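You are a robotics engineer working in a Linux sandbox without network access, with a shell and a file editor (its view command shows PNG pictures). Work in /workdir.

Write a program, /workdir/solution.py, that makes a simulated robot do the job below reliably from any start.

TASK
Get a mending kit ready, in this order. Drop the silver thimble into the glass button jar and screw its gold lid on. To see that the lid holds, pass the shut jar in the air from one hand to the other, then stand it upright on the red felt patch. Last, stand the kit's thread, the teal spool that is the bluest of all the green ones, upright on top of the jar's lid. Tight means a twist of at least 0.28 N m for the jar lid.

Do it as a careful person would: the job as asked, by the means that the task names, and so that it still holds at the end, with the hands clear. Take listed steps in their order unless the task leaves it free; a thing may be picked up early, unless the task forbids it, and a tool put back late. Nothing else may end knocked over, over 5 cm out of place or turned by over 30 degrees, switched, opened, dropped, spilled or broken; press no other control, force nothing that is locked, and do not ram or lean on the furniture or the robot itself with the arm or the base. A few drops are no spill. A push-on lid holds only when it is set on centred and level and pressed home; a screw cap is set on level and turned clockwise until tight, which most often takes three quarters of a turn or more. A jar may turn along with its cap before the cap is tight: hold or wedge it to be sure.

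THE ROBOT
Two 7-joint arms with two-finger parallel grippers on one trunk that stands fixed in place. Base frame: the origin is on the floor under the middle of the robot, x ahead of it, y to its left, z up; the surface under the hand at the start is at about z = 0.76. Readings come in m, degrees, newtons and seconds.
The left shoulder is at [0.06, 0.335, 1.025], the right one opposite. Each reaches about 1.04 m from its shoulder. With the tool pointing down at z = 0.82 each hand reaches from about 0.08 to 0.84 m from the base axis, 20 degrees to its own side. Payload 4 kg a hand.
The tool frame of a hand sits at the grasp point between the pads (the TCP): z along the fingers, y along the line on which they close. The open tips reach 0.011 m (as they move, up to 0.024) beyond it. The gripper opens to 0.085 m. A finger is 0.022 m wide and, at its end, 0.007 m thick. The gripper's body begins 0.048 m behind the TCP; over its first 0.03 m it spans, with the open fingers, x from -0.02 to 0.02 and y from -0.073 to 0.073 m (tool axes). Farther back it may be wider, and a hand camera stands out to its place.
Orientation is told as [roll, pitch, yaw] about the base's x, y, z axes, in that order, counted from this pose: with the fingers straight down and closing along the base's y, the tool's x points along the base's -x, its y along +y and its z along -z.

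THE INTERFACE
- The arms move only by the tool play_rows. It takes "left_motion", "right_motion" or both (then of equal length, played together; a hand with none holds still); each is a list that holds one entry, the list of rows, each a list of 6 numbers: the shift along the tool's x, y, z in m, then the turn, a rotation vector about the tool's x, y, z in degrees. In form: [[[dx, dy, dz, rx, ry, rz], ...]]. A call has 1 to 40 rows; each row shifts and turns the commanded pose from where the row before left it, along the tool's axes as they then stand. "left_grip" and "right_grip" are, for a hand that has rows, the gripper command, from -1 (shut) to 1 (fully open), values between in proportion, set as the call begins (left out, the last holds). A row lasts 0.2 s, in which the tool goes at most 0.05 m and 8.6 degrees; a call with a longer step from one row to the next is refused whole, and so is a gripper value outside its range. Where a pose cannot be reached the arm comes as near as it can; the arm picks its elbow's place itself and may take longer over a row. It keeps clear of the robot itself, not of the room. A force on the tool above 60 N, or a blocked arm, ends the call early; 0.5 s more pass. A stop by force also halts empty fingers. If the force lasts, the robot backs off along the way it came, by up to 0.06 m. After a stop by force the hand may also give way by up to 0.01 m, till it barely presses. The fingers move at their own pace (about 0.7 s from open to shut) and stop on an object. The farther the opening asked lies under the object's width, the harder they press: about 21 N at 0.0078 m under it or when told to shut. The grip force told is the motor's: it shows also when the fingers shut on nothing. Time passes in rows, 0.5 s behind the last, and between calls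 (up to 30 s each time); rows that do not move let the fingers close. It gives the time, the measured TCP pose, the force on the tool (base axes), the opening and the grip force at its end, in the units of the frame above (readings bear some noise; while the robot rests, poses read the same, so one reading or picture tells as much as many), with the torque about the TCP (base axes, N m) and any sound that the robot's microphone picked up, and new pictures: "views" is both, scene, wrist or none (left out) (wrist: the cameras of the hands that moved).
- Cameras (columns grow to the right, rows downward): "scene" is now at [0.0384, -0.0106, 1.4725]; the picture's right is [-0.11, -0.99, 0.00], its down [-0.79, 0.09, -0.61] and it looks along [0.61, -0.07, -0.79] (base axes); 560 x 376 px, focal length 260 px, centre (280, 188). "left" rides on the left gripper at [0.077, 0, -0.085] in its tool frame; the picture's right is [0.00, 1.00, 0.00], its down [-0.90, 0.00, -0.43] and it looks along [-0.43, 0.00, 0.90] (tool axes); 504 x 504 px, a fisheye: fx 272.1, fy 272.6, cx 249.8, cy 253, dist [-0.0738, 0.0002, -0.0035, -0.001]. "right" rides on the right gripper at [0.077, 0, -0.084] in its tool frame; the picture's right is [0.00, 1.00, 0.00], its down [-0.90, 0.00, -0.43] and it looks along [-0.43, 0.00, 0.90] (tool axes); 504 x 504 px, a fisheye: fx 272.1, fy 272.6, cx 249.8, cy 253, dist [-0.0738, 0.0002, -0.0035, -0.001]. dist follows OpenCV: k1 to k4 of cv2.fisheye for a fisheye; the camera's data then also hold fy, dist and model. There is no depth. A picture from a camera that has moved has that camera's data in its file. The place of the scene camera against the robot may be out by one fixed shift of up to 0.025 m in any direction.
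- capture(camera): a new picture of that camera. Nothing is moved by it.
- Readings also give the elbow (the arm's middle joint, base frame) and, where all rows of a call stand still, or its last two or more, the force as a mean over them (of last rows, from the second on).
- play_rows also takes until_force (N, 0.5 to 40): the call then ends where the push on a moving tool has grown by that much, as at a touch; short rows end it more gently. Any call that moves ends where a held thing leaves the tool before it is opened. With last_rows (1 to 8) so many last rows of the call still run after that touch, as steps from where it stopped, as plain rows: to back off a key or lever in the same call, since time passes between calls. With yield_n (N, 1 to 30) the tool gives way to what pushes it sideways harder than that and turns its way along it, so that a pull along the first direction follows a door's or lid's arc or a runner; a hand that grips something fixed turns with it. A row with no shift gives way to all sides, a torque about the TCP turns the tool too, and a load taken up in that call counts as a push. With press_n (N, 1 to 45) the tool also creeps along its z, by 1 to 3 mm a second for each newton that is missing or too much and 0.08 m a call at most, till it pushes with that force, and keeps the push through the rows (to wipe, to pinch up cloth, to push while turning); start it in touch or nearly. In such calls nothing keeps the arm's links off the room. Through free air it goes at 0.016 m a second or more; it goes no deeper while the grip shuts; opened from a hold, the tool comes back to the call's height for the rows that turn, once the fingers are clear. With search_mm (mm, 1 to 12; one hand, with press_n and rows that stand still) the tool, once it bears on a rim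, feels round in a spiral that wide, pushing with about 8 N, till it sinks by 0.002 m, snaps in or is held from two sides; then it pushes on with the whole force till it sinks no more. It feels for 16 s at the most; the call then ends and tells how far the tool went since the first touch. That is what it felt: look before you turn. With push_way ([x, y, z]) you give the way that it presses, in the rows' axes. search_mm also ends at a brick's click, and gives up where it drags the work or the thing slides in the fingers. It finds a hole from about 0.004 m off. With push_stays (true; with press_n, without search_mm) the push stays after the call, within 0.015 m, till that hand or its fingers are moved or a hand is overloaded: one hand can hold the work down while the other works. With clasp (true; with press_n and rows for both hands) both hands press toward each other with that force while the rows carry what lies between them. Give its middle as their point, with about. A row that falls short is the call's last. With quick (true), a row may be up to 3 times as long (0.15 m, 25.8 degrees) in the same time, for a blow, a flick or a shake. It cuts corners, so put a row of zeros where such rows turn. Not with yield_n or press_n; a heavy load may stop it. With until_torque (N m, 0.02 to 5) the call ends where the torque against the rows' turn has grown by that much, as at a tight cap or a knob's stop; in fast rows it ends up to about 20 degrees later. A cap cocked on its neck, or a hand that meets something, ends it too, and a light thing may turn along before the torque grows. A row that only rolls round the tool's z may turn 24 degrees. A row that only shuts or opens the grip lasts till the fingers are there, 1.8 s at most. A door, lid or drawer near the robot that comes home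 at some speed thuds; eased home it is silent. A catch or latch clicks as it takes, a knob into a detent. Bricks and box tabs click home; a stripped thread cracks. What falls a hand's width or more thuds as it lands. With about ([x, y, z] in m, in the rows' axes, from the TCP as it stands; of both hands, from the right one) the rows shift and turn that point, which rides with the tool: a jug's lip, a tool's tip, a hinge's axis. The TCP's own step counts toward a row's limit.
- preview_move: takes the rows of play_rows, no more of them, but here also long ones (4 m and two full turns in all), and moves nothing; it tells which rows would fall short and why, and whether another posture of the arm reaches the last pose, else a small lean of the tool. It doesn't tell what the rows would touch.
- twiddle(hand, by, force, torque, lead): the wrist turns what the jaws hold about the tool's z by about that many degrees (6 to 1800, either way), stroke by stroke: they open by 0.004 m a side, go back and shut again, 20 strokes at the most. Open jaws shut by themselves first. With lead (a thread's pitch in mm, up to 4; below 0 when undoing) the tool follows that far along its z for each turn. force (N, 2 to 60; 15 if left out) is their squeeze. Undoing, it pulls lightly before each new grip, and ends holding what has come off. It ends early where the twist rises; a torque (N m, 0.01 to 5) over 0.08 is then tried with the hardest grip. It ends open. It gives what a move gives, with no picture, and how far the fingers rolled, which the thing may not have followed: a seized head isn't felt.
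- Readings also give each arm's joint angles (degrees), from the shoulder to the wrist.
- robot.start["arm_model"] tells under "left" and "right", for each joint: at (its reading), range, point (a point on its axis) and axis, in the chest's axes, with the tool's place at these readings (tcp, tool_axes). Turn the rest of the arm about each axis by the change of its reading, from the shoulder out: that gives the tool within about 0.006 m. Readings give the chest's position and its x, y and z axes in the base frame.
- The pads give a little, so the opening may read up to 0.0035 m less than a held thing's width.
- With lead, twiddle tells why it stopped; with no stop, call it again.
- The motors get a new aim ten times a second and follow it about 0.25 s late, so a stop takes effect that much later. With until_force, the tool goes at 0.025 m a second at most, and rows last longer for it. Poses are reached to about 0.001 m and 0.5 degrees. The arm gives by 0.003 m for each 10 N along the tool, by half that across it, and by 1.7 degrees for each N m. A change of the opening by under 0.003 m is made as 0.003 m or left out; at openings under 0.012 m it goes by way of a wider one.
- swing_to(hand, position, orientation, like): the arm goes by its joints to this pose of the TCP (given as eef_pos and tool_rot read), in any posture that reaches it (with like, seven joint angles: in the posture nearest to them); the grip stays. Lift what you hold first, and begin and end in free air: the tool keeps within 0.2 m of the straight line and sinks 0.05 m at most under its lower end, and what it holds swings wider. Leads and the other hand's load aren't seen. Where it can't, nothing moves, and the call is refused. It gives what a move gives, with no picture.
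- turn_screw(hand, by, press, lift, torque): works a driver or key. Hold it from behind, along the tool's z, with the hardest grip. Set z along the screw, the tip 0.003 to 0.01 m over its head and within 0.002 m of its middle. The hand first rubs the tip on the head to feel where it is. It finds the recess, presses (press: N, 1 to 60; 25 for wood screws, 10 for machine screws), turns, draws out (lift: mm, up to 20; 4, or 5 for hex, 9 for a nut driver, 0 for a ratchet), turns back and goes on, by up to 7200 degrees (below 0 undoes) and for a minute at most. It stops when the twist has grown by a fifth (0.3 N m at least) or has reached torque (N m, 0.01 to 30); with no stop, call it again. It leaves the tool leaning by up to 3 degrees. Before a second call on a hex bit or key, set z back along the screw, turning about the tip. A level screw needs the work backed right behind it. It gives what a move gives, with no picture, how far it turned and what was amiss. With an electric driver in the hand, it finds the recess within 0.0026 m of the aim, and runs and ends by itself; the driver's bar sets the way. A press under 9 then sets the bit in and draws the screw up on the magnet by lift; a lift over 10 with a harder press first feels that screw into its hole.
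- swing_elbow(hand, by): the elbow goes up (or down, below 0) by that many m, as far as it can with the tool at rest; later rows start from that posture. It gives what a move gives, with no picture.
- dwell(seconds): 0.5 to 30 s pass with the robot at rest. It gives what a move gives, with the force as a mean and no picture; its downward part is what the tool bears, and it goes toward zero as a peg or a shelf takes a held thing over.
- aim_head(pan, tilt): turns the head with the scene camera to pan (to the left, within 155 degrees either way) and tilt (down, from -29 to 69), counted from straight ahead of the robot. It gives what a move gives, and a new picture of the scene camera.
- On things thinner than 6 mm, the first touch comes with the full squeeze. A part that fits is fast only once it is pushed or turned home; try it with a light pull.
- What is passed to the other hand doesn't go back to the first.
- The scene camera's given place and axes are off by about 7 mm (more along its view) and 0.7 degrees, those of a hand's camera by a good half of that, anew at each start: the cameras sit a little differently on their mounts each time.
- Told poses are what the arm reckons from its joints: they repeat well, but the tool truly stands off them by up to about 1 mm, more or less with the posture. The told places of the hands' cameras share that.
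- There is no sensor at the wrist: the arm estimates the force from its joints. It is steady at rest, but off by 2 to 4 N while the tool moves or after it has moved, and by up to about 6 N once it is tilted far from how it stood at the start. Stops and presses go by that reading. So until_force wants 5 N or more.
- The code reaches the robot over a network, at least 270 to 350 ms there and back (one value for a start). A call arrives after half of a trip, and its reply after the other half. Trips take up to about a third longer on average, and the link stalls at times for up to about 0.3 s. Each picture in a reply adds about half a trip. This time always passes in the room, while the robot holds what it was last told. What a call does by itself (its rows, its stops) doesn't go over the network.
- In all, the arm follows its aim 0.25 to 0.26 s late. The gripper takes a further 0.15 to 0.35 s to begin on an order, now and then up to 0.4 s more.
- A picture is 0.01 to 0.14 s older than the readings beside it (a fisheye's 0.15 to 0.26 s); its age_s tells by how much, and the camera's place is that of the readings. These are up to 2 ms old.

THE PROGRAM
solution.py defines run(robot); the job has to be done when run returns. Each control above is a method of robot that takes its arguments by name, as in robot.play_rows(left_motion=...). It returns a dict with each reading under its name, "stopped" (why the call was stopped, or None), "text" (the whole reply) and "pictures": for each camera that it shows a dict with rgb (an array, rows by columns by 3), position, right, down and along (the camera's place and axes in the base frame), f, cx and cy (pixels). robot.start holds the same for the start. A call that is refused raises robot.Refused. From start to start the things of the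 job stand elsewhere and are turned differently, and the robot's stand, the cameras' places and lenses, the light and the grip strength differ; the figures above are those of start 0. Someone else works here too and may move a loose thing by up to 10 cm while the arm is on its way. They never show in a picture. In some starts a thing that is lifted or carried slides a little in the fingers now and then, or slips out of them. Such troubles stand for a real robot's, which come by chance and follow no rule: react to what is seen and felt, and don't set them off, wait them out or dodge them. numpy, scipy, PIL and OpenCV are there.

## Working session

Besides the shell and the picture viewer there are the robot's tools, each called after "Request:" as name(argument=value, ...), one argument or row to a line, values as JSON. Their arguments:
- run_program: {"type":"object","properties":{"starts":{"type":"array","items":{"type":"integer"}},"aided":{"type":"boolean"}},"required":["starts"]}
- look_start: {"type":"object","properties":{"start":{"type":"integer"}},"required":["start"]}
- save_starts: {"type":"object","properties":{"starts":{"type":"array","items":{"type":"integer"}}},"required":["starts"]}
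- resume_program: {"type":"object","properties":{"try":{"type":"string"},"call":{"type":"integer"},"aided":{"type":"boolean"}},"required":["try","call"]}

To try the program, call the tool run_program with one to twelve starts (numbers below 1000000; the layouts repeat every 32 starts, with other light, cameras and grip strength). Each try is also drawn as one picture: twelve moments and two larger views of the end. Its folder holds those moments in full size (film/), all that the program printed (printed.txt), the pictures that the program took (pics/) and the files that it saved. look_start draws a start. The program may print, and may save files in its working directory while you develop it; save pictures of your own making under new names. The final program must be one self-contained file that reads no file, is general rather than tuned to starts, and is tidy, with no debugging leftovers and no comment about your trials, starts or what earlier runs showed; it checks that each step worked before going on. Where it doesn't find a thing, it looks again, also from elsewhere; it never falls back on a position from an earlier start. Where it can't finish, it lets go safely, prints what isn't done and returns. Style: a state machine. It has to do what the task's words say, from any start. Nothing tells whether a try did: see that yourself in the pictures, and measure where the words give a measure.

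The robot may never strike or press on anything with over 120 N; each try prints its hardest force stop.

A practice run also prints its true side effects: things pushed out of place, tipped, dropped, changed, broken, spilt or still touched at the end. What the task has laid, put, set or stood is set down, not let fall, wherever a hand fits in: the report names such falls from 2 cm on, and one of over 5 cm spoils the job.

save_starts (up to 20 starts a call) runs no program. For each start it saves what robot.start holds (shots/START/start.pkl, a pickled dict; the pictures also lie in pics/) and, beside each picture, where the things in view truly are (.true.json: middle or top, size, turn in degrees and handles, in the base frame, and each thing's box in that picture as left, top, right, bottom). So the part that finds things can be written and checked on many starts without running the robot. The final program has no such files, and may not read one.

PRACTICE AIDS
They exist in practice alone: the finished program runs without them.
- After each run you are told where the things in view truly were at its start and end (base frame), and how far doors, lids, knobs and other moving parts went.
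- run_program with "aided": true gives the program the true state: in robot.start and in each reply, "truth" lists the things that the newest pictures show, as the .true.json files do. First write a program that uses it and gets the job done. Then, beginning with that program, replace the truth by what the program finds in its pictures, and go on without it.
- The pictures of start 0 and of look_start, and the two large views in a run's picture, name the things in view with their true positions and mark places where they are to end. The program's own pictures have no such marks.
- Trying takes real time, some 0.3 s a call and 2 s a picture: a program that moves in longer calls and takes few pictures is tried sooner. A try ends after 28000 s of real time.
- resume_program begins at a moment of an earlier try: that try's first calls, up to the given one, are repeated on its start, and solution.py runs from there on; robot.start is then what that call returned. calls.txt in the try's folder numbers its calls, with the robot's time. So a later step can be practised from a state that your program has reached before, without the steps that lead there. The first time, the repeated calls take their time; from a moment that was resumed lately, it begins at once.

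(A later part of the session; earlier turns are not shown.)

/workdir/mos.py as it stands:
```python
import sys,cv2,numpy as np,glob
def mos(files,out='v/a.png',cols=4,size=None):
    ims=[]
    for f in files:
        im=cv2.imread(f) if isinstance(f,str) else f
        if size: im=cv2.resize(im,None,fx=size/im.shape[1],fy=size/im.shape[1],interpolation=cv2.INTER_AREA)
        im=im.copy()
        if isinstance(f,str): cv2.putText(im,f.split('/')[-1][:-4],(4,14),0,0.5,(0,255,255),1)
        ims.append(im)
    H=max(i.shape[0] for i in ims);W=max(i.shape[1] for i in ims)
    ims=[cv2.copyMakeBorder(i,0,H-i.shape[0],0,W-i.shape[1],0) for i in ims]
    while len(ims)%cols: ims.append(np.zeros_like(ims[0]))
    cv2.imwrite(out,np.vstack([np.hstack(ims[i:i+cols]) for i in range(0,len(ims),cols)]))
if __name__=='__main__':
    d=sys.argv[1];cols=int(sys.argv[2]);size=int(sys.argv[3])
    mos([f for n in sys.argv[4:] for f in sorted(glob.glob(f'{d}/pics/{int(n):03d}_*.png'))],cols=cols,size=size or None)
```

Request:
run_program(
  starts=[57,58,59,60,61,62,63,64,65,66,67,68],
)

```text
start 57: the program ran to its end; ended at 319 s after 148 calls; force stops 0; side effects: none; picture: runs/018_start57/film.png
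truly, at the start (base frame, m): thimble middle [0.622, -0.023, 0.771], turned -98.0 degrees; button jar middle [0.493, 0.1, 0.809], turned -3.0 degrees; felt patch middle [0.564, 0.446, 0.761], turned 149.0 degrees; thread spool middle [0.908, 0.089, 0.778], turned 31.0 degrees; jar lid middle [0.52, -0.15, 0.767], turned -90.0 degrees; button middle [0.501, 0.111, 0.769], turned 117.0 degrees; button middle [0.487, 0.112, 0.766], turned 37.0 degrees; button middle [0.479, 0.101, 0.769], turned 157.0 degrees; button middle [0.499, 0.088, 0.769], turned -163.0 degrees; button middle [0.485, 0.088, 0.766], turned 77.0 degrees; moss green thread spool middle [0.718, 0.228, 0.775], turned 34.0 degrees; lint roller middle [0.769, 0.346, 0.785], turned 1.0 degrees
truly, at the end (base frame, m): thimble middle [0.557, 0.44, 0.785], turned -67.0 degrees; button jar middle [0.565, 0.447, 0.812], turned 41.0 degrees; felt patch middle [0.564, 0.446, 0.761], turned 149.0 degrees; thread spool middle [0.564, 0.447, 0.892], turned 1.0 degrees; jar lid middle [0.565, 0.447, 0.857], turned 35.0 degrees; button middle [0.553, 0.437, 0.772], turned -159.0 degrees; button middle [0.552, 0.452, 0.769], turned 81.0 degrees; button middle [0.563, 0.461, 0.772], turned 161.0 degrees; button middle [0.579, 0.443, 0.772], turned -119.0 degrees; button middle [0.576, 0.457, 0.769], turned 41.0 degrees; tailors chalk middle [0.702, -0.32, 0.763], turned -70.0 degrees; felt patch middle [0.721, 0.435, 0.761], turned -85.0 degrees; stitch length dial middle [0.794, 0.601, 0.978], turned to -20.0 degrees (shut -60.0, open 60.0); lint roller middle [0.769, 0.346, 0.785], turned 1.0 degrees; stitch pattern dial middle [0.794, 0.601, 0.895], turned to -60.0 degrees (shut -60.0, open 60.0); button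 middle [0.699, -0.237, 0.766], turned 10.0 degrees
truly, parts that move: stitch length dial turns from -60 (shut) to 60 (open) degrees: -20 at the start, -20 to -20 on the way, -20 at the end; stitch pattern dial turns from -60 (shut) to 60 (open) degrees: -60 at the start, -60 to -60 on the way, -60 at the end; handwheel turns from 0 (shut) to 360 (open) degrees: -0 at the start, -0 to -0 on the way, -0 at the end; bobbin winder shaft turns from 0 (shut) to 360 (open) degrees: 0 at the start, 0 to 0 on the way, 0 at the end; power switch slides from 0 (shut) to 22 (open) mm: 0 at the start, 0 to 0 on the way, 0 at the end; lint roller drum turns from 0 (shut) to 360 (open) degrees: 0 at the start, 0 to 0 on the way, 0 at the end
The lid is tight at 1.15 N m.
The mending kit is ready.

start 58: the program ran to its end; ended at 327 s after 160 calls; force stops 0; side effects: none; picture: runs/018_start58/film.png
truly, at the start (base frame, m): thimble middle [0.575, -0.12, 0.771], turned -156.0 degrees; button jar middle [0.427, -0.104, 0.809], turned 128.0 degrees; felt patch middle [0.58, 0.41, 0.761], turned 64.0 degrees; thread spool middle [0.908, 0.039, 0.778], turned 31.0 degrees; jar lid middle [0.52, -0.2, 0.767], turned -90.0 degrees; button middle [0.436, -0.115, 0.769], turned -72.0 degrees; button middle [0.422, -0.117, 0.766], turned 168.0 degrees; button middle [0.413, -0.106, 0.769], turned -112.0 degrees; button middle [0.441, -0.102, 0.766], turned -152.0 degrees; button middle [0.432, -0.091, 0.769], turned -32.0 degrees; button middle [0.418, -0.093, 0.766], turned 128.0 degrees; button middle [0.699, -0.287, 0.766], turned 10.0 degrees; button middle [0.697, -0.212, 0.766], turned -90.0 degrees; button middle [0.708, -0.239, 0.766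], turned -40.0 degrees; tailors chalk middle [0.702, -0.37, 0.763], turned -70.0 degrees; button tray middle [0.72, -0.25, 0.769], turned -87.0 degrees
truly, at the end (base frame, m): thimble middle [0.568, 0.414, 0.785], turned -133.0 degrees; button jar middle [0.581, 0.409, 0.812], turned 178.0 degrees; felt patch middle [0.58, 0.41, 0.761], turned 64.0 degrees; thread spool middle [0.582, 0.41, 0.892], turned 4.0 degrees; jar lid middle [0.581, 0.409, 0.857], turned 38.0 degrees; button middle [0.575, 0.422, 0.772], turned 18.0 degrees; button middle [0.574, 0.398, 0.772], turned -62.0 degrees; button middle [0.568, 0.41, 0.769], turned 178.0 degrees; button middle [0.595, 0.409, 0.772], turned -21.0 degrees; button middle [0.589, 0.421, 0.769], turned -102.0 degrees; button middle [0.588, 0.397, 0.769], turned -142.0 degrees; stitch length dial middle [0.794, 0.551, 0.978], turned to -20.0 degrees (shut -60.0, open 60.0); tailors chalk middle [0.702, -0.37, 0.763], turned -70.0 degrees; felt patch middle [0.721, 0.385, 0.761], turned -85.0 degrees; stitch pattern dial middle [0.794, 0.551, 0.895], turned to -60.0 degrees (shut -60.0, open 60.0); button middle [0.699, -0.287, 0.766], turned 10.0 degrees
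truly, parts that move: stitch length dial turns from -60 (shut) to 60 (open) degrees: -20 at the start, -20 to -20 on the way, -20 at the end; stitch pattern dial turns from -60 (shut) to 60 (open) degrees: -60 at the start, -60 to -60 on the way, -60 at the end; handwheel turns from 0 (shut) to 360 (open) degrees: -0 at the start, -0 to -0 on the way, -0 at the end; power switch slides from 0 (shut) to 22 (open) mm: 0 at the start, 0 to 0 on the way, 0 at the end; lint roller drum turns from 0 (shut) to 360 (open) degrees: 0 at the start, 0 to 0 on the way, 0 at the end; bobbin winder shaft turns from 0 (shut) to 360 (open) degrees: 0 at the start, 0 to 0 on the way, 0 at the end; bobbin winder lever slides from 0 (shut) to 20 (open) mm: 0 at the start, 0 to 0 on the way, 0 at the end; accessory drawer slides from 0 (shut) to 65 (open) mm: 0 at the start, 0 to 0 on the way, 0 at the end
The lid is tight at 1.28 N m.
The mending kit is ready.

start 59: the program ran to its end; ended at 293 s after 133 calls; force stops 0; side effects: none; picture: runs/018_start59/film.png
truly, at the start (base frame, m): thimble middle [0.488, -0.158, 0.771], turned -150.0 degrees; button jar middle [0.565, -0.159, 0.809], turned -28.0 degrees; felt patch middle [0.413, 0.215, 0.761], turned -178.0 degrees; thread spool middle [0.908, -0.011, 0.778], turned 31.0 degrees; jar lid middle [0.52, -0.25, 0.767], turned -90.0 degrees
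truly, at the end (base frame, m): thimble middle [0.392, 0.216, 0.785], turned 132.0 degrees; button jar middle [0.411, 0.217, 0.812], turned -70.0 degrees; felt patch middle [0.413, 0.215, 0.761], turned -178.0 degrees; thread spool middle [0.409, 0.219, 0.892], turned 133.0 degrees; jar lid middle [0.411, 0.217, 0.857], turned 45.0 degrees; stitch length dial middle [0.794, 0.501, 0.978], turned to -20.0 degrees (shut -60.0, open 60.0); button middle [0.406, 0.23, 0.772], turned 91.0 degrees; button middle [0.42, 0.227, 0.769], turned -30.0 degrees; button middle [0.425, 0.214, 0.772], turned 50.0 degrees; tailors chalk middle [0.702, -0.42, 0.763], turned -70.0 degrees; stitch pattern dial middle [0.794, 0.501, 0.895], turned to -60.0 degrees (shut -60.0, open 60.0); button middle [0.397, 0.219, 0.769], turned 10.0 degrees; button middle [0.402, 0.206, 0.772], turned 131.0 degrees; button middle [0.699, -0.337, 0.766], turned 10.0 degrees; button middle [0.416, 0.204, 0.769], turned -70.0 degrees; felt patch middle [0.721, 0.335, 0.761], turned -85.0 degrees
truly, parts that move: stitch length dial turns from -60 (shut) to 60 (open) degrees: -20 at the start, -20 to -20 on the way, -20 at the end; stitch pattern dial turns from -60 (shut) to 60 (open) degrees: -60 at the start, -60 to -60 on the way, -60 at the end; bobbin winder shaft turns from 0 (shut) to 360 (open) degrees: 0 at the start, 0 to 0 on the way, 0 at the end; power switch slides from 0 (shut) to 22 (open) mm: 0 at the start, 0 to 0 on the way, 0 at the end; bobbin winder lever slides from 0 (shut) to 20 (open) mm: 0 at the start, 0 to 0 on the way, 0 at the end; handwheel turns from 0 (shut) to 360 (open) degrees: -0 at the start, -0 to -0 on the way, -0 at the end; speed slider slides from 0 (shut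) to 40 (open) mm: 0 at the start, 0 to 0 on the way, 0 at the end; accessory drawer slides from 0 (shut) to 65 (open) mm: 0 at the start, 0 to 0 on the way, 0 at the end
The lid is tight at 0.71 N m.
fetch_spool: the spool slipped out of the fingers
The mending kit is ready.

start 60: the program ran to its end; ended at 318 s after 141 calls; force stops 0; side effects: none; picture: runs/018_start60/film.png
truly, at the start (base frame, m): thimble middle [0.39, 0.213, 0.771], turned -153.0 degrees; button jar middle [0.619, 0.019, 0.809], turned 35.0 degrees; felt patch middle [0.427, 0.48, 0.761], turned 38.0 degrees; thread spool middle [0.908, 0.089, 0.778], turned 31.0 degrees; jar lid middle [0.52, -0.15, 0.767], turned -90.0 degrees; button middle [0.608, 0.011, 0.769], turned -165.0 degrees; button middle [0.618, 0.033, 0.769], turned 155.0 degrees
truly, at the end (base frame, m): thimble middle [0.424, 0.482, 0.785], turned -111.0 degrees; button jar middle [0.425, 0.481, 0.812], turned 34.0 degrees; felt patch middle [0.427, 0.48, 0.761], turned 38.0 degrees; thread spool middle [0.426, 0.482, 0.892], turned -4.0 degrees; jar lid middle [0.425, 0.481, 0.857], turned 15.0 degrees; button middle [0.438, 0.475, 0.772], turned -126.0 degrees; button middle [0.427, 0.468, 0.769], turned 115.0 degrees; button middle [0.414, 0.474, 0.772], turned -166.0 degrees; button middle [0.437, 0.489, 0.769], turned 34.0 degrees; button middle [0.425, 0.496, 0.772], turned 154.0 degrees; button middle [0.413, 0.488, 0.769], turned 74.0 degrees; tailors chalk middle [0.702, -0.32, 0.763], turned -70.0 degrees; felt patch middle [0.721, 0.435, 0.761], turned -85.0 degrees; stitch length dial middle [0.794, 0.601, 0.978], turned to -20.0 degrees (shut -60.0, open 60.0);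 lint roller middle [0.769, 0.346, 0.785], turned 1.0 degrees; stitch pattern dial middle [0.794, 0.601, 0.895], turned to -60.0 degrees (shut -60.0, open 60.0)
truly, parts that move: stitch length dial turns from -60 (shut) to 60 (open) degrees: -20 at the start, -20 to -20 on the way, -20 at the end; stitch pattern dial turns from -60 (shut) to 60 (open) degrees: -60 at the start, -60 to -60 on the way, -60 at the end; handwheel turns from 0 (shut) to 360 (open) degrees: -0 at the start, -0 to -0 on the way, -0 at the end; bobbin winder shaft turns from 0 (shut) to 360 (open) degrees: 0 at the start, 0 to 0 on the way, 0 at the end; power switch slides from 0 (shut) to 22 (open) mm: 0 at the start, 0 to 0 on the way, 0 at the end; bobbin winder lever slides from 0 (shut) to 20 (open) mm: 0 at the start, 0 to 0 on the way, 0 at the end; lint roller drum turns from 0 (shut) to 360 (open) degrees: 0 at the start, 0 to 0 on the way, 0 at the end
The lid is tight at 0.64 N m.
The mending kit is ready.

start 61: the program ran to its end; ended at 326 s after 143 calls; force stops 0; side effects: none; picture: runs/018_start61/film.png
truly, at the start (base frame, m): thimble middle [0.497, 0.076, 0.771], turned 106.0 degrees; button jar middle [0.421, -0.243, 0.809], turned 65.0 degrees; felt patch middle [0.445, 0.276, 0.761], turned -79.0 degrees; thread spool middle [0.908, -0.011, 0.778], turned 31.0 degrees; jar lid middle [0.52, -0.25, 0.767], turned -90.0 degrees; button middle [0.415, -0.256, 0.769], turned -135.0 degrees; button middle [0.435, -0.242, 0.769], turned -95.0 degrees; button middle [0.429, -0.254, 0.766], turned 145.0 degrees; button middle [0.413, -0.232, 0.769], turned -175.0 degrees; button middle [0.407, -0.244, 0.766], turned 105.0 degrees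; moss green thread spool middle [0.718, 0.128, 0.775], turned 34.0 degrees; button middle [0.427, -0.23, 0.766], turned 65.0 degrees; forest green thread spool middle [0.751, 0.044, 0.775], turned 33.0 degrees; forest green thread spool middle [0.746, 0.145, 0.775], turned 33.0 degrees; taped bottle green thread spool middle [0.759, -0.034, 0.777], turned 34.0 degrees; forest green thread spool middle [0.778, 0.058, 0.775], turned 33.0 degrees
truly, at the end (base frame, m): thimble middle [0.427, 0.266, 0.785], turned 76.0 degrees; button jar middle [0.442, 0.275, 0.812], turned 51.0 degrees; felt patch middle [0.445, 0.276, 0.761], turned -79.0 degrees; thread spool middle [0.443, 0.275, 0.892], turned 49.0 degrees; jar lid middle [0.442, 0.275, 0.857], turned 6.0 degrees; button middle [0.437, 0.288, 0.772], turned 170.0 degrees; button middle [0.45, 0.286, 0.769], turned 51.0 degrees; button middle [0.456, 0.273, 0.772], turned -110.0 degrees; button middle [0.428, 0.278, 0.769], turned 90.0 degrees; button middle [0.432, 0.265, 0.772], turned -150.0 degrees; button middle [0.446, 0.262, 0.769], turned 130.0 degrees; stitch length dial middle [0.794, 0.501, 0.978], turned to -20.0 degrees (shut -60.0, open 60.0); tailors chalk middle [0.702, -0.419, 0.763], turned -70.0 degrees; stitch pattern dial middle [0.794, 0.501, 0.895], turned to -60.0 degrees (shut -60.0, open 60.0); button middle [0.699, -0.337, 0.766], turned 10.0 degrees; felt patch middle [0.72, 0.335, 0.761], turned -85.0 degrees
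truly, parts that move: stitch length dial turns from -60 (shut) to 60 (open) degrees: -20 at the start, -20 to -20 on the way, -20 at the end; stitch pattern dial turns from -60 (shut) to 60 (open) degrees: -60 at the start, -60 to -60 on the way, -60 at the end; bobbin winder shaft turns from 0 (shut) to 360 (open) degrees: 0 at the start, 0 to 0 on the way, 0 at the end; power switch slides from 0 (shut) to 22 (open) mm: 0 at the start, 0 to 0 on the way, 0 at the end; bobbin winder lever slides from 0 (shut) to 20 (open) mm: 0 at the start, 0 to 0 on the way, 0 at the end; handwheel turns from 0 (shut) to 360 (open) degrees: -0 at the start, -0 to -0 on the way, -0 at the end; speed slider slides from 0 (shut) to 40 (open) mm: 0 at the start, 0 to 0 on the way, 0 at the end; snap press lever turns from 0 (shut) to 32 (open) degrees: -0 at the start, -0 to -0 on the way, -0 at the end
The lid is tight at 1.18 N m.
take_spool: the spool slipped out of the fingers
The mending kit is ready.

start 62: the program ran to its end; ended at 302 s after 141 calls; force stops 0; side effects: none; picture: runs/018_start62/film.png
truly, at the start (base frame, m): thimble middle [0.53, 0.049, 0.771], turned 91.0 degrees; button jar middle [0.517, -0.022, 0.809], turned 45.0 degrees; felt patch middle [0.474, 0.296, 0.761], turned -160.0 degrees; thread spool middle [0.908, 0.039, 0.778], turned 31.0 degrees; jar lid middle [0.52, -0.2, 0.767], turned -90.0 degrees; button middle [0.507, -0.032, 0.769], turned -155.0 degrees; button middle [0.53, -0.025, 0.769], turned -115.0 degrees; button middle [0.513, -0.009, 0.769], turned 165.0 degrees; button middle [0.697, -0.212, 0.766], turned -90.0 degrees; button middle [0.708, -0.239, 0.766], turned -40.0 degrees; button middle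 [0.699, -0.287, 0.766], turned 10.0 degrees; button tray middle [0.72, -0.25, 0.769], turned -87.0 degrees; button middle [0.724, -0.262, 0.766], turned 110.0 degrees
truly, at the end (base frame, m): thimble middle [0.462, 0.3, 0.785], turned 128.0 degrees; button jar middle [0.473, 0.295, 0.812], turned 51.0 degrees; felt patch middle [0.475, 0.296, 0.761], turned -160.0 degrees; thread spool middle [0.474, 0.294, 0.892], turned -28.0 degrees; jar lid middle [0.473, 0.295, 0.857], turned 9.0 degrees; button middle [0.468, 0.308, 0.772], turned 171.0 degrees; button middle [0.482, 0.306, 0.769], turned 51.0 degrees; button middle [0.487, 0.293, 0.772], turned -109.0 degrees; button middle [0.46, 0.298, 0.769], turned 91.0 degrees; button middle [0.465, 0.285, 0.772], turned -149.0 degrees; button middle [0.479, 0.283, 0.769], turned 131.0 degrees; stitch length dial middle [0.794, 0.551, 0.978], turned to -20.0 degrees (shut -60.0, open 60.0); tailors chalk middle [0.702, -0.369, 0.763], turned -70.0 degrees; felt patch middle [0.72, 0.385, 0.761], turned -85.0 degrees; stitch pattern dial middle [0.794, 0.551, 0.895], turned to -60.0 degrees (shut -60.0, open 60.0); button middle [0.699, -0.287, 0.766], turned 10.0 degrees
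truly, parts that move: stitch length dial turns from -60 (shut) to 60 (open) degrees: -20 at the start, -20 to -20 on the way, -20 at the end; stitch pattern dial turns from -60 (shut) to 60 (open) degrees: -60 at the start, -60 to -60 on the way, -60 at the end; handwheel turns from 0 (shut) to 360 (open) degrees: -0 at the start, -0 to -0 on the way, -0 at the end; bobbin winder shaft turns from 0 (shut) to 360 (open) degrees: 0 at the start, 0 to 0 on the way, 0 at the end; power switch slides from 0 (shut) to 22 (open) mm: 0 at the start, 0 to 0 on the way, 0 at the end; bobbin winder lever slides from 0 (shut) to 20 (open) mm: 0 at the start, 0 to 0 on the way, 0 at the end; lint roller drum turns from 0 (shut) to 360 (open) degrees: 0 at the start, 0 to 0 on the way, 0 at the end
The lid is tight at 0.75 N m.
The mending kit is ready.

start 63: the program ran to its end; ended at 347 s after 160 calls; force stops 0; side effects: none; picture: runs/018_start63/film.png
truly, at the start (base frame, m): thimble middle [0.414, 0.046, 0.771], turned 116.0 degrees; button jar middle [0.407, 0.136, 0.809], turned -65.0 degrees; felt patch middle [0.493, 0.49, 0.761], turned -47.0 degrees; thread spool middle [0.858, 0.089, 0.778], turned 31.0 degrees; jar lid middle [0.47, -0.15, 0.767], turned -90.0 degrees; lint roller middle [0.719, 0.346, 0.785], turned 1.0 degrees; button middle [0.399, 0.125, 0.769], turned 135.0 degrees; button middle [0.421, 0.135, 0.769], turned 55.0 degrees; button middle [0.401, 0.148, 0.769], turned 95.0 degrees; moss green thread spool middle [0.668, 0.228, 0.775], turned 34.0 degrees; button middle [0.415, 0.147, 0.766], turned -25.0 degrees; felt patch middle [0.671, 0.435, 0.761], turned -85.0 degrees; forest green thread spool middle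 [0.696, 0.245, 0.775], turned 33.0 degrees; stitch length dial middle [0.744, 0.601, 0.978], turned to -20.0 degrees (shut -60.0, open 60.0); handwheel middle [0.805, 0.531, 0.975], turned to -0.0 degrees (shut 0.0, open 360.0); bobbin winder shaft middle [0.795, 0.59, 1.039], turned to 0.0 degrees (shut 0.0, open 360.0)
truly, at the end (base frame, m): thimble middle [0.481, 0.478, 0.783], turned 139.0 degrees; button jar middle [0.496, 0.49, 0.812], turned -13.0 degrees; felt patch middle [0.493, 0.49, 0.761], turned -47.0 degrees; thread spool middle [0.496, 0.488, 0.892], turned 7.0 degrees; jar lid middle [0.496, 0.49, 0.857], turned 41.0 degrees; button middle [0.502, 0.478, 0.772], turned -172.0 degrees; button middle [0.483, 0.494, 0.772], turned 149.0 degrees; button middle [0.487, 0.481, 0.769], turned 68.0 degrees; button middle [0.505, 0.501, 0.772], turned 108.0 degrees; button middle [0.492, 0.504, 0.769], turned 28.0 degrees; stitch length dial middle [0.744, 0.601, 0.978], turned to -20.0 degrees (shut -60.0, open 60.0); tailors chalk middle [0.652, -0.32, 0.763], turned -70.0 degrees; felt patch middle [0.671, 0.435, 0.761], turned -85.0 degrees; lint roller middle [0.719, 0.346, 0.785], turned 1.0 degrees; handwheel middle [0.805, 0.531, 0.975], turned to -0.0 degrees (shut 0.0, open 360.0); stitch pattern dial middle [0.744, 0.601, 0.895], turned to -60.0 degrees (shut -60.0, open 60.0)
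truly, parts that move: stitch length dial turns from -60 (shut) to 60 (open) degrees: -20 at the start, -20 to -20 on the way, -20 at the end; handwheel turns from 0 (shut) to 360 (open) degrees: -0 at the start, -0 to -0 on the way, -0 at the end; bobbin winder shaft turns from 0 (shut) to 360 (open) degrees: 0 at the start, 0 to 0 on the way, 0 at the end; stitch pattern dial turns from -60 (shut) to 60 (open) degrees: -60 at the start, -60 to -60 on the way, -60 at the end; power switch slides from 0 (shut) to 22 (open) mm: 0 at the start, 0 to 0 on the way, 0 at the end; bobbin winder lever slides from 0 (shut) to 20 (open) mm: 0 at the start, 0 to 0 on the way, 0 at the end; lint roller drum turns from 0 (shut) to 360 (open) degrees: 0 at the start, 0 to 0 on the way, 0 at the end
The lid is tight at 0.86 N m.
The mending kit is ready.

start 64: the program ran to its end; ended at 320 s after 138 calls; force stops 0; side effects: none; picture: runs/018_start64/film.png
truly, at the start (base frame, m): thimble middle [0.43, -0.006, 0.771], turned 147.0 degrees; button jar middle [0.606, 0.101, 0.809], turned 63.0 degrees; felt patch middle [0.552, 0.223, 0.761], turned -32.0 degrees; thread spool middle [0.858, 0.089, 0.778], turned 31.0 degrees; jar lid middle [0.47, -0.15, 0.767], turned -90.0 degrees; button middle [0.647, -0.162, 0.766], turned -90.0 degrees; button middle [0.6, 0.089, 0.769], turned -137.0 degrees; button middle [0.658, -0.189, 0.766], turned -40.0 degrees; button middle [0.592, 0.1, 0.766], turned 103.0 degrees; moss green thread spool middle [0.668, 0.228, 0.775], turned 34.0 degrees; button middle [0.599, 0.112, 0.769], turned -177.0 degrees; button tray middle [0.67, -0.2, 0.769], turned -87.0 degrees; button middle [0.649, -0.237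, 0.766], turned 10.0 degrees; lint roller middle [0.719, 0.346, 0.785], turned 1.0 degrees; button middle [0.689, -0.166, 0.766], turned 60.0 degrees; button middle [0.62, 0.102, 0.769], turned -97.0 degrees
truly, at the end (base frame, m): thimble middle [0.552, 0.229, 0.785], turned 179.0 degrees; button jar middle [0.551, 0.226, 0.812], turned 47.0 degrees; felt patch middle [0.552, 0.223, 0.761], turned -32.0 degrees; thread spool middle [0.55, 0.226, 0.892], turned -20.0 degrees; jar lid middle [0.551, 0.226, 0.857], turned 16.0 degrees; button middle [0.547, 0.239, 0.772], turned 169.0 degrees; felt patch middle [0.671, 0.435, 0.761], turned -85.0 degrees; tailors chalk middle [0.652, -0.32, 0.763], turned -70.0 degrees; button middle [0.561, 0.237, 0.769], turned 48.0 degrees; button middle [0.538, 0.229, 0.769], turned 89.0 degrees; lint roller middle [0.719, 0.346, 0.785], turned 1.0 degrees; button middle [0.565, 0.223, 0.772], turned -111.0 degrees; button middle [0.542, 0.216, 0.772], turned -151.0 degrees; handwheel middle [0.805, 0.531, 0.975], turned to -0.0 degrees (shut 0.0, open 360.0); button middle [0.556, 0.213, 0.769], turned 128.0 degrees; button middle [0.649, -0.237, 0.766], turned 10.0 degrees
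truly, parts that move: stitch length dial turns from -60 (shut) to 60 (open) degrees: -20 at the start, -20 to -20 on the way, -20 at the end; handwheel turns from 0 (shut) to 360 (open) degrees: -0 at the start, -0 to -0 on the way, -0 at the end; stitch pattern dial turns from -60 (shut) to 60 (open) degrees: -60 at the start, -60 to -60 on the way, -60 at the end; power switch slides from 0 (shut) to 22 (open) mm: 0 at the start, 0 to 0 on the way, 0 at the end; snap press lever turns from 0 (shut) to 32 (open) degrees: -0 at the start, -0 to -0 on the way, -0 at the end
The lid is tight at 0.68 N m.
The mending kit is ready.

start 65: the program ran to its end; ended at 295 s after 137 calls; force stops 0; side effects: none; picture: runs/018_start65/film.png
truly, at the start (base frame, m): thimble middle [0.562, -0.029, 0.771], turned -108.0 degrees; button jar middle [0.625, -0.124, 0.809], turned -67.0 degrees; felt patch middle [0.451, 0.161, 0.761], turned 119.0 degrees; thread spool middle [0.908, 0.039, 0.778], turned 31.0 degrees; jar lid middle [0.52, -0.2, 0.767], turned -90.0 degrees; button middle [0.639, -0.126, 0.769], turned 53.0 degrees; button middle [0.697, -0.212, 0.766], turned -90.0 degrees; button middle [0.699, -0.287, 0.766], turned 10.0 degrees; button middle [0.708, -0.239, 0.766], turned -40.0 degrees; button tray middle [0.72, -0.25, 0.769], turned -87.0 degrees; button middle [0.724, -0.262, 0.766], turned 110.0 degrees; tailors chalk middle [0.702, -0.37, 0.763], turned -70.0 degrees; button middle [0.739, -0.216, 0.766], turned 60.0 degrees; button middle [0.742, -0.288, 0.766], turned 160.0 degrees; snap press lever middle [0.912, -0.31, 1.07], turned to -0.0 degrees (shut 0.0, open 32.0); moss green thread spool middle [0.718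, 0.178, 0.775], turned 34.0 degrees
truly, at the end (base frame, m): thimble middle [0.452, 0.162, 0.785], turned -135.0 degrees; button jar middle [0.452, 0.162, 0.812], turned -111.0 degrees; felt patch middle [0.451, 0.161, 0.761], turned 119.0 degrees; thread spool middle [0.453, 0.163, 0.892], turned -43.0 degrees; jar lid middle [0.452, 0.162, 0.857], turned 1.0 degrees; stitch length dial middle [0.794, 0.551, 0.978], turned to -20.0 degrees (shut -60.0, open 60.0); tailors chalk middle [0.702, -0.37, 0.763], turned -70.0 degrees; felt patch middle [0.721, 0.385, 0.761], turned -85.0 degrees; button middle [0.457, 0.175, 0.772], turned 49.0 degrees; stitch pattern dial middle [0.794, 0.551, 0.895], turned to -60.0 degrees (shut -60.0, open 60.0); button middle [0.699, -0.287, 0.766], turned 10.0 degrees; button middle [0.443, 0.173, 0.769], turned -31.0 degrees; button middle [0.466, 0.164, 0.769], turned -71.0 degrees; button middle [0.439, 0.16, 0.772], turned 89.0 degrees; button middle [0.461, 0.152, 0.772], turned 9.0 degrees; handwheel middle [0.855, 0.481, 0.975], turned to -0.0 degrees (shut 0.0, open 360.0)
truly, parts that move: snap press lever turns from 0 (shut) to 32 (open) degrees: -0 at the start, -0 to -0 on the way, -0 at the end; stitch length dial turns from -60 (shut) to 60 (open) degrees: -20 at the start, -20 to -20 on the way, -20 at the end; stitch pattern dial turns from -60 (shut) to 60 (open) degrees: -60 at the start, -60 to -60 on the way, -60 at the end; handwheel turns from 0 (shut) to 360 (open) degrees: -0 at the start, -0 to -0 on the way, -0 at the end; power switch slides from 0 (shut) to 22 (open) mm: 0 at the start, 0 to 0 on the way, 0 at the end; bobbin winder lever slides from 0 (shut) to 20 (open) mm: 0 at the start,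 0 to 0 on the way, 0 at the end; lint roller drum turns from 0 (shut) to 360 (open) degrees: 0 at the start, 0 to 0 on the way, 0 at the end
The lid is tight at 0.38 N m.
The mending kit is ready.

start 66: the program ran to its end; ended at 303 s after 135 calls; force stops 0; side effects: none; picture: runs/018_start66/film.png
truly, at the start (base frame, m): thimble middle [0.662, 0.189, 0.771], turned -111.0 degrees; button jar middle [0.624, -0.056, 0.809], turned 145.0 degrees; felt patch middle [0.483, 0.41, 0.761], turned -97.0 degrees; thread spool middle [0.908, 0.039, 0.778], turned 31.0 degrees; jar lid middle [0.52, -0.2, 0.767], turned -90.0 degrees
truly, at the end (base frame, m): thimble middle [0.479, 0.408, 0.785], turned -169.0 degrees; button jar middle [0.481, 0.409, 0.812], turned 132.0 degrees; felt patch middle [0.483, 0.41, 0.761], turned -97.0 degrees; thread spool middle [0.481, 0.408, 0.892], turned -9.0 degrees; jar lid middle [0.481, 0.409, 0.857], turned 26.0 degrees; button middle [0.486, 0.423, 0.772], turned -28.0 degrees; button middle [0.491, 0.399, 0.772], turned -68.0 degrees; button middle [0.468, 0.406, 0.772], turned -108.0 degrees; button middle [0.472, 0.419, 0.769], turned 132.0 degrees; button middle [0.477, 0.396, 0.769], turned 172.0 degrees; stitch length dial middle [0.794, 0.551, 0.978], turned to -20.0 degrees (shut -60.0, open 60.0); tailors chalk middle [0.702, -0.37, 0.763], turned -70.0 degrees; felt patch middle [0.721, 0.385, 0.761], turned -85.0 degrees; stitch pattern dial middle [0.794, 0.551, 0.895], turned to -60.0 degrees (shut -60.0, open 60.0); button middle [0.699, -0.287, 0.766], turned 10.0 degrees; handwheel middle [0.855, 0.481, 0.975], turned to -0.0 degrees (shut 0.0, open 360.0)
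truly, parts that move: stitch length dial turns from -60 (shut) to 60 (open) degrees: -20 at the start, -20 to -20 on the way, -20 at the end; stitch pattern dial turns from -60 (shut) to 60 (open) degrees: -60 at the start, -60 to -60 on the way, -60 at the end; bobbin winder shaft turns from 0 (shut) to 360 (open) degrees: 0 at the start, 0 to 0 on the way, 0 at the end; power switch slides from 0 (shut) to 22 (open) mm: 0 at the start, 0 to 0 on the way, 0 at the end; bobbin winder lever slides from 0 (shut) to 20 (open) mm: 0 at the start, 0 to 0 on the way, 0 at the end; speed slider slides from 0 (shut) to 40 (open) mm: 0 at the start, 0 to 0 on the way, 0 at the end; lint roller drum turns from 0 (shut) to 360 (open) degrees: 0 at the start, 0 to 0 on the way, 0 at the end; handwheel turns from 0 (shut) to 360 (open) degrees: -0 at the start, -0 to -0 on the way, -0 at the end
The lid is tight at 0.71 N m.
The mending kit is ready.

start 67: the program ran to its end; ended at 343 s after 160 calls; force stops 0; side effects: none; picture: runs/018_start67/film.png
truly, at the start (base frame, m): thimble middle [0.469, 0.128, 0.771], turned 104.0 degrees; button jar middle [0.463, -0.137, 0.809], turned 14.0 degrees; felt patch middle [0.42, 0.258, 0.761], turned 176.0 degrees; thread spool middle [0.858, -0.011, 0.778], turned 31.0 degrees; jar lid middle [0.47, -0.25, 0.767], turned -90.0 degrees; button middle [0.45, -0.14, 0.769], turned 174.0 degrees; button middle [0.473, -0.147, 0.769], turned -146.0 degrees; button middle [0.467, -0.124, 0.769], turned 134.0 degrees; button middle [0.647, -0.262, 0.766], turned -90.0 degrees; button middle [0.658, -0.289, 0.766], turned -40.0 degrees; button middle [0.649, -0.337, 0.766], turned 10.0 degrees; button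 tray middle [0.67, -0.3, 0.769], turned -87.0 degrees; button middle [0.674, -0.312, 0.766], turned 110.0 degrees
truly, at the end (base frame, m): thimble middle [0.419, 0.257, 0.785], turned 102.0 degrees; button jar middle [0.419, 0.256, 0.812], turned 8.0 degrees; felt patch middle [0.42, 0.258, 0.761], turned 176.0 degrees; thread spool middle [0.421, 0.255, 0.892], turned -26.0 degrees; jar lid middle [0.419, 0.256, 0.857], turned 2.0 degrees; stitch length dial middle [0.744, 0.501, 0.978], turned to -20.0 degrees (shut -60.0, open 60.0); stitch pattern dial middle [0.744, 0.501, 0.895], turned to -60.0 degrees (shut -60.0, open 60.0); button middle [0.424, 0.269, 0.772], turned 127.0 degrees; tailors chalk middle [0.652, -0.419, 0.763], turned -70.0 degrees; button middle [0.433, 0.258, 0.769], turned 8.0 degrees; button middle [0.411, 0.267, 0.769], turned 47.0 degrees; button middle [0.649, -0.337, 0.766], turned 10.0 degrees; button middle [0.427, 0.245, 0.772], turned -153.0 degrees; button middle [0.405, 0.254, 0.772], turned 167.0 degrees; handwheel middle [0.805, 0.431, 0.975], turned to -0.0 degrees (shut 0.0, open 360.0); button middle [0.414, 0.243, 0.769], turned 87.0 degrees
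truly, parts that move: stitch length dial turns from -60 (shut) to 60 (open) degrees: -20 at the start, -20 to -20 on the way, -20 at the end; stitch pattern dial turns from -60 (shut) to 60 (open) degrees: -60 at the start, -60 to -60 on the way, -60 at the end; bobbin winder shaft turns from 0 (shut) to 360 (open) degrees: 0 at the start, 0 to 0 on the way, 0 at the end; handwheel turns from 0 (shut) to 360 (open) degrees: -0 at the start, -0 to -0 on the way, -0 at the end; power switch slides from 0 (shut) to 22 (open) mm: 0 at the start, 0 to 0 on the way, 0 at the end; speed slider slides from 0 (shut) to 40 (open) mm: 0 at the start, 0 to 0 on the way, 0 at the end; snap press lever turns from 0 (shut) to 32 (open) degrees: -0 at the start, -0 to -0 on the way, -0 at the end; lint roller drum turns from 0 (shut) to 360 (open) degrees: 0 at the start, 0 to 0 on the way, 0 at the end
The lid is tight at 1.06 N m.
stand_spool: the spool slipped out of the fingers
The mending kit is ready.

start 68: the program ran to its end; ended at 341 s after 152 calls; force stops 0; side effects: none; picture: runs/018_start68/film.png
truly, at the start (base frame, m): thimble middle [0.367, 0.149, 0.771], turned -169.0 degrees; button jar middle [0.631, -0.026, 0.809], turned 65.0 degrees; felt patch middle [0.531, 0.22, 0.761], turned -32.0 degrees; thread spool middle [0.858, 0.089, 0.778], turned 31.0 degrees; jar lid middle [0.47, -0.15, 0.767], turned -90.0 degrees; button middle [0.625, -0.039, 0.769], turned -135.0 degrees; button middle [0.647, -0.162, 0.766], turned -90.0 degrees; button middle [0.623, -0.015, 0.769], turned -175.0 degrees; button middle [0.658, -0.189, 0.766], turned -40.0 degrees; button middle [0.645, -0.025, 0.769], turned -95.0 degrees; button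 middle [0.649, -0.237, 0.766], turned 10.0 degrees; button tray middle [0.67, -0.2, 0.769], turned -87.0 degrees; button middle [0.674, -0.212, 0.766], turned 110.0 degrees; button middle [0.689, -0.166, 0.766], turned 60.0 degrees; button middle [0.692, -0.238, 0.766], turned 160.0 degrees; tailors chalk middle [0.652, -0.32, 0.763], turned -70.0 degrees
truly, at the end (base frame, m): thimble middle [0.531, 0.221, 0.785], turned 163.0 degrees; button jar middle [0.531, 0.218, 0.812], turned 34.0 degrees; felt patch middle [0.531, 0.22, 0.761], turned -32.0 degrees; thread spool middle [0.532, 0.218, 0.892], turned -22.0 degrees; jar lid middle [0.531, 0.218, 0.857], turned 20.0 degrees; button middle [0.531, 0.232, 0.772], turned 154.0 degrees; felt patch middle [0.671, 0.435, 0.761], turned -85.0 degrees; tailors chalk middle [0.652, -0.32, 0.763], turned -70.0 degrees; button middle [0.519, 0.224, 0.769], turned 74.0 degrees; lint roller middle [0.719, 0.346, 0.785], turned 1.0 degrees; button middle [0.543, 0.226, 0.769], turned 34.0 degrees; button middle [0.52, 0.21, 0.772], turned -166.0 degrees; button middle [0.544, 0.212, 0.772], turned -126.0 degrees; handwheel middle [0.805, 0.531, 0.975], turned to -0.0 degrees (shut 0.0, open 360.0); button middle [0.533, 0.204, 0.769], turned 114.0 degrees; button middle [0.649, -0.237, 0.766], turned 10.0 degrees
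truly, parts that move: stitch length dial turns from -60 (shut) to 60 (open) degrees: -20 at the start, -20 to -20 on the way, -20 at the end; handwheel turns from 0 (shut) to 360 (open) degrees: -0 at the start, -0 to -0 on the way, -0 at the end; stitch pattern dial turns from -60 (shut) to 60 (open) degrees: -60 at the start, -60 to -60 on the way, -60 at the end; power switch slides from 0 (shut) to 22 (open) mm: 0 at the start, 0 to 0 on the way, 0 at the end; lint roller drum turns from 0 (shut) to 360 (open) degrees: 0 at the start, 0 to 0 on the way, 0 at the end; snap press lever turns from 0 (shut) to 32 (open) degrees: -0 at the start, -0 to -0 on the way, -0 at the end
The lid is tight at 0.42 N m.
The mending kit is ready.
```

View /workdir/runs/018_start67/film.png

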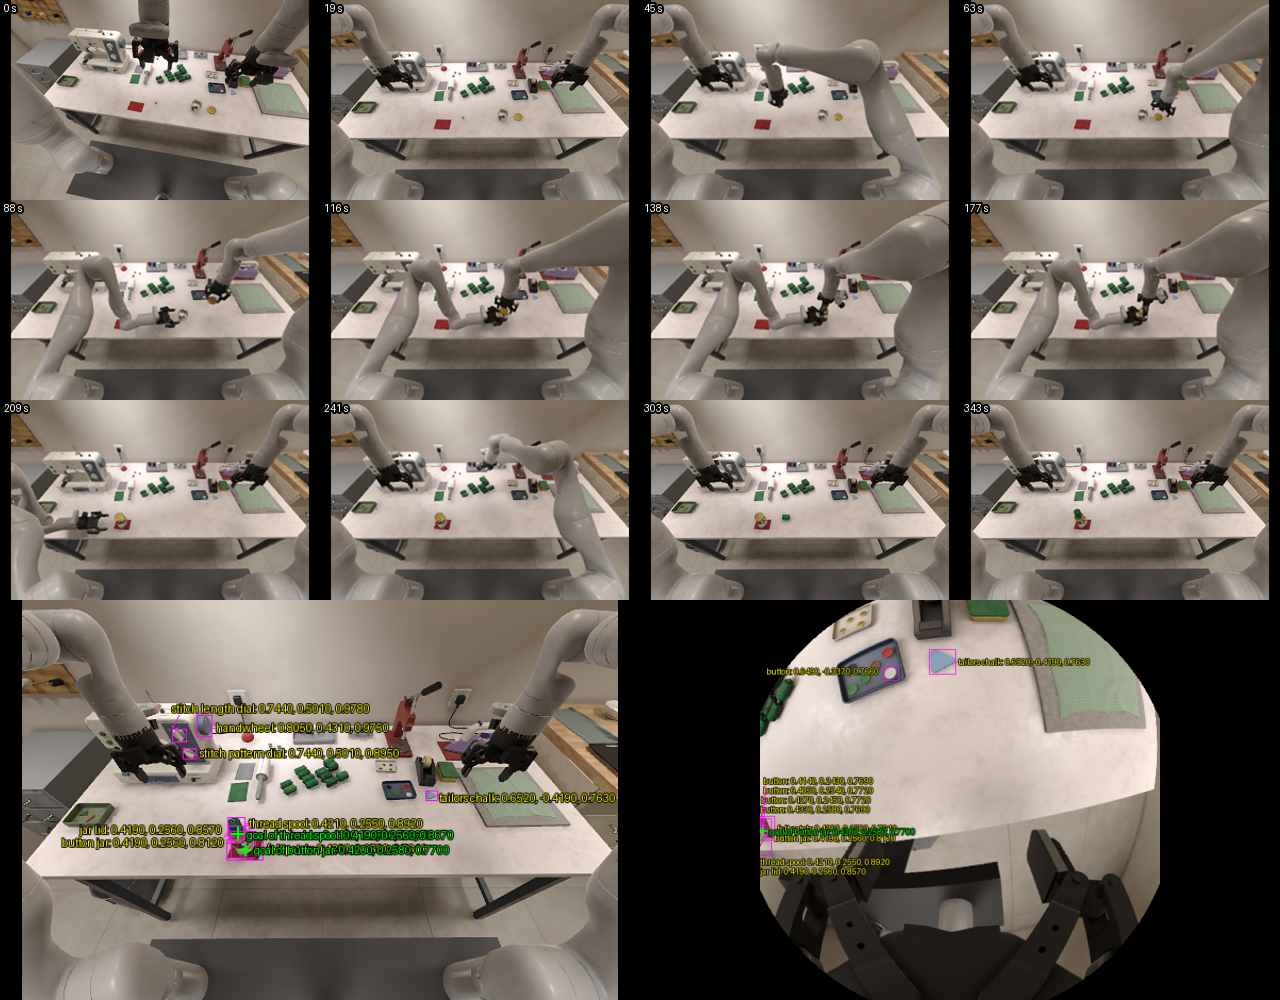

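```bash
cd /workdir && python3 - <<'E'
import glob,cv2
from mos import mos
ims=[]
for s in range(57,69):
    fs=sorted(glob.glob(f'runs/018_start{s}/pics/*_left.png'))
    im=cv2.imread(fs[-1]);cv2.putText(im,str(s),(6,30),0,1,(0,255,255),2);ims.append(im)
mos(ims,cols=4,size=320)
E
ls runs/018_start67/film | tr '\n' ' '; grep -h -o "heard[^;]*" runs/018_*/calls.txt | sort | uniq -c; sed -n '1,3p' runs/018_start67/calls.txt | cut -c1-200
```

```text
00_0s.png 01_19s.png 02_45s.png 03_63s.png 04_88s.png 05_116s.png 06_138s.png 07_177s.png 08_209s.png 09_241s.png 10_303s.png 11_343s.png 1 7.8 s swing_to
2 15.9 s swing_to
3 16.3 s capture
```

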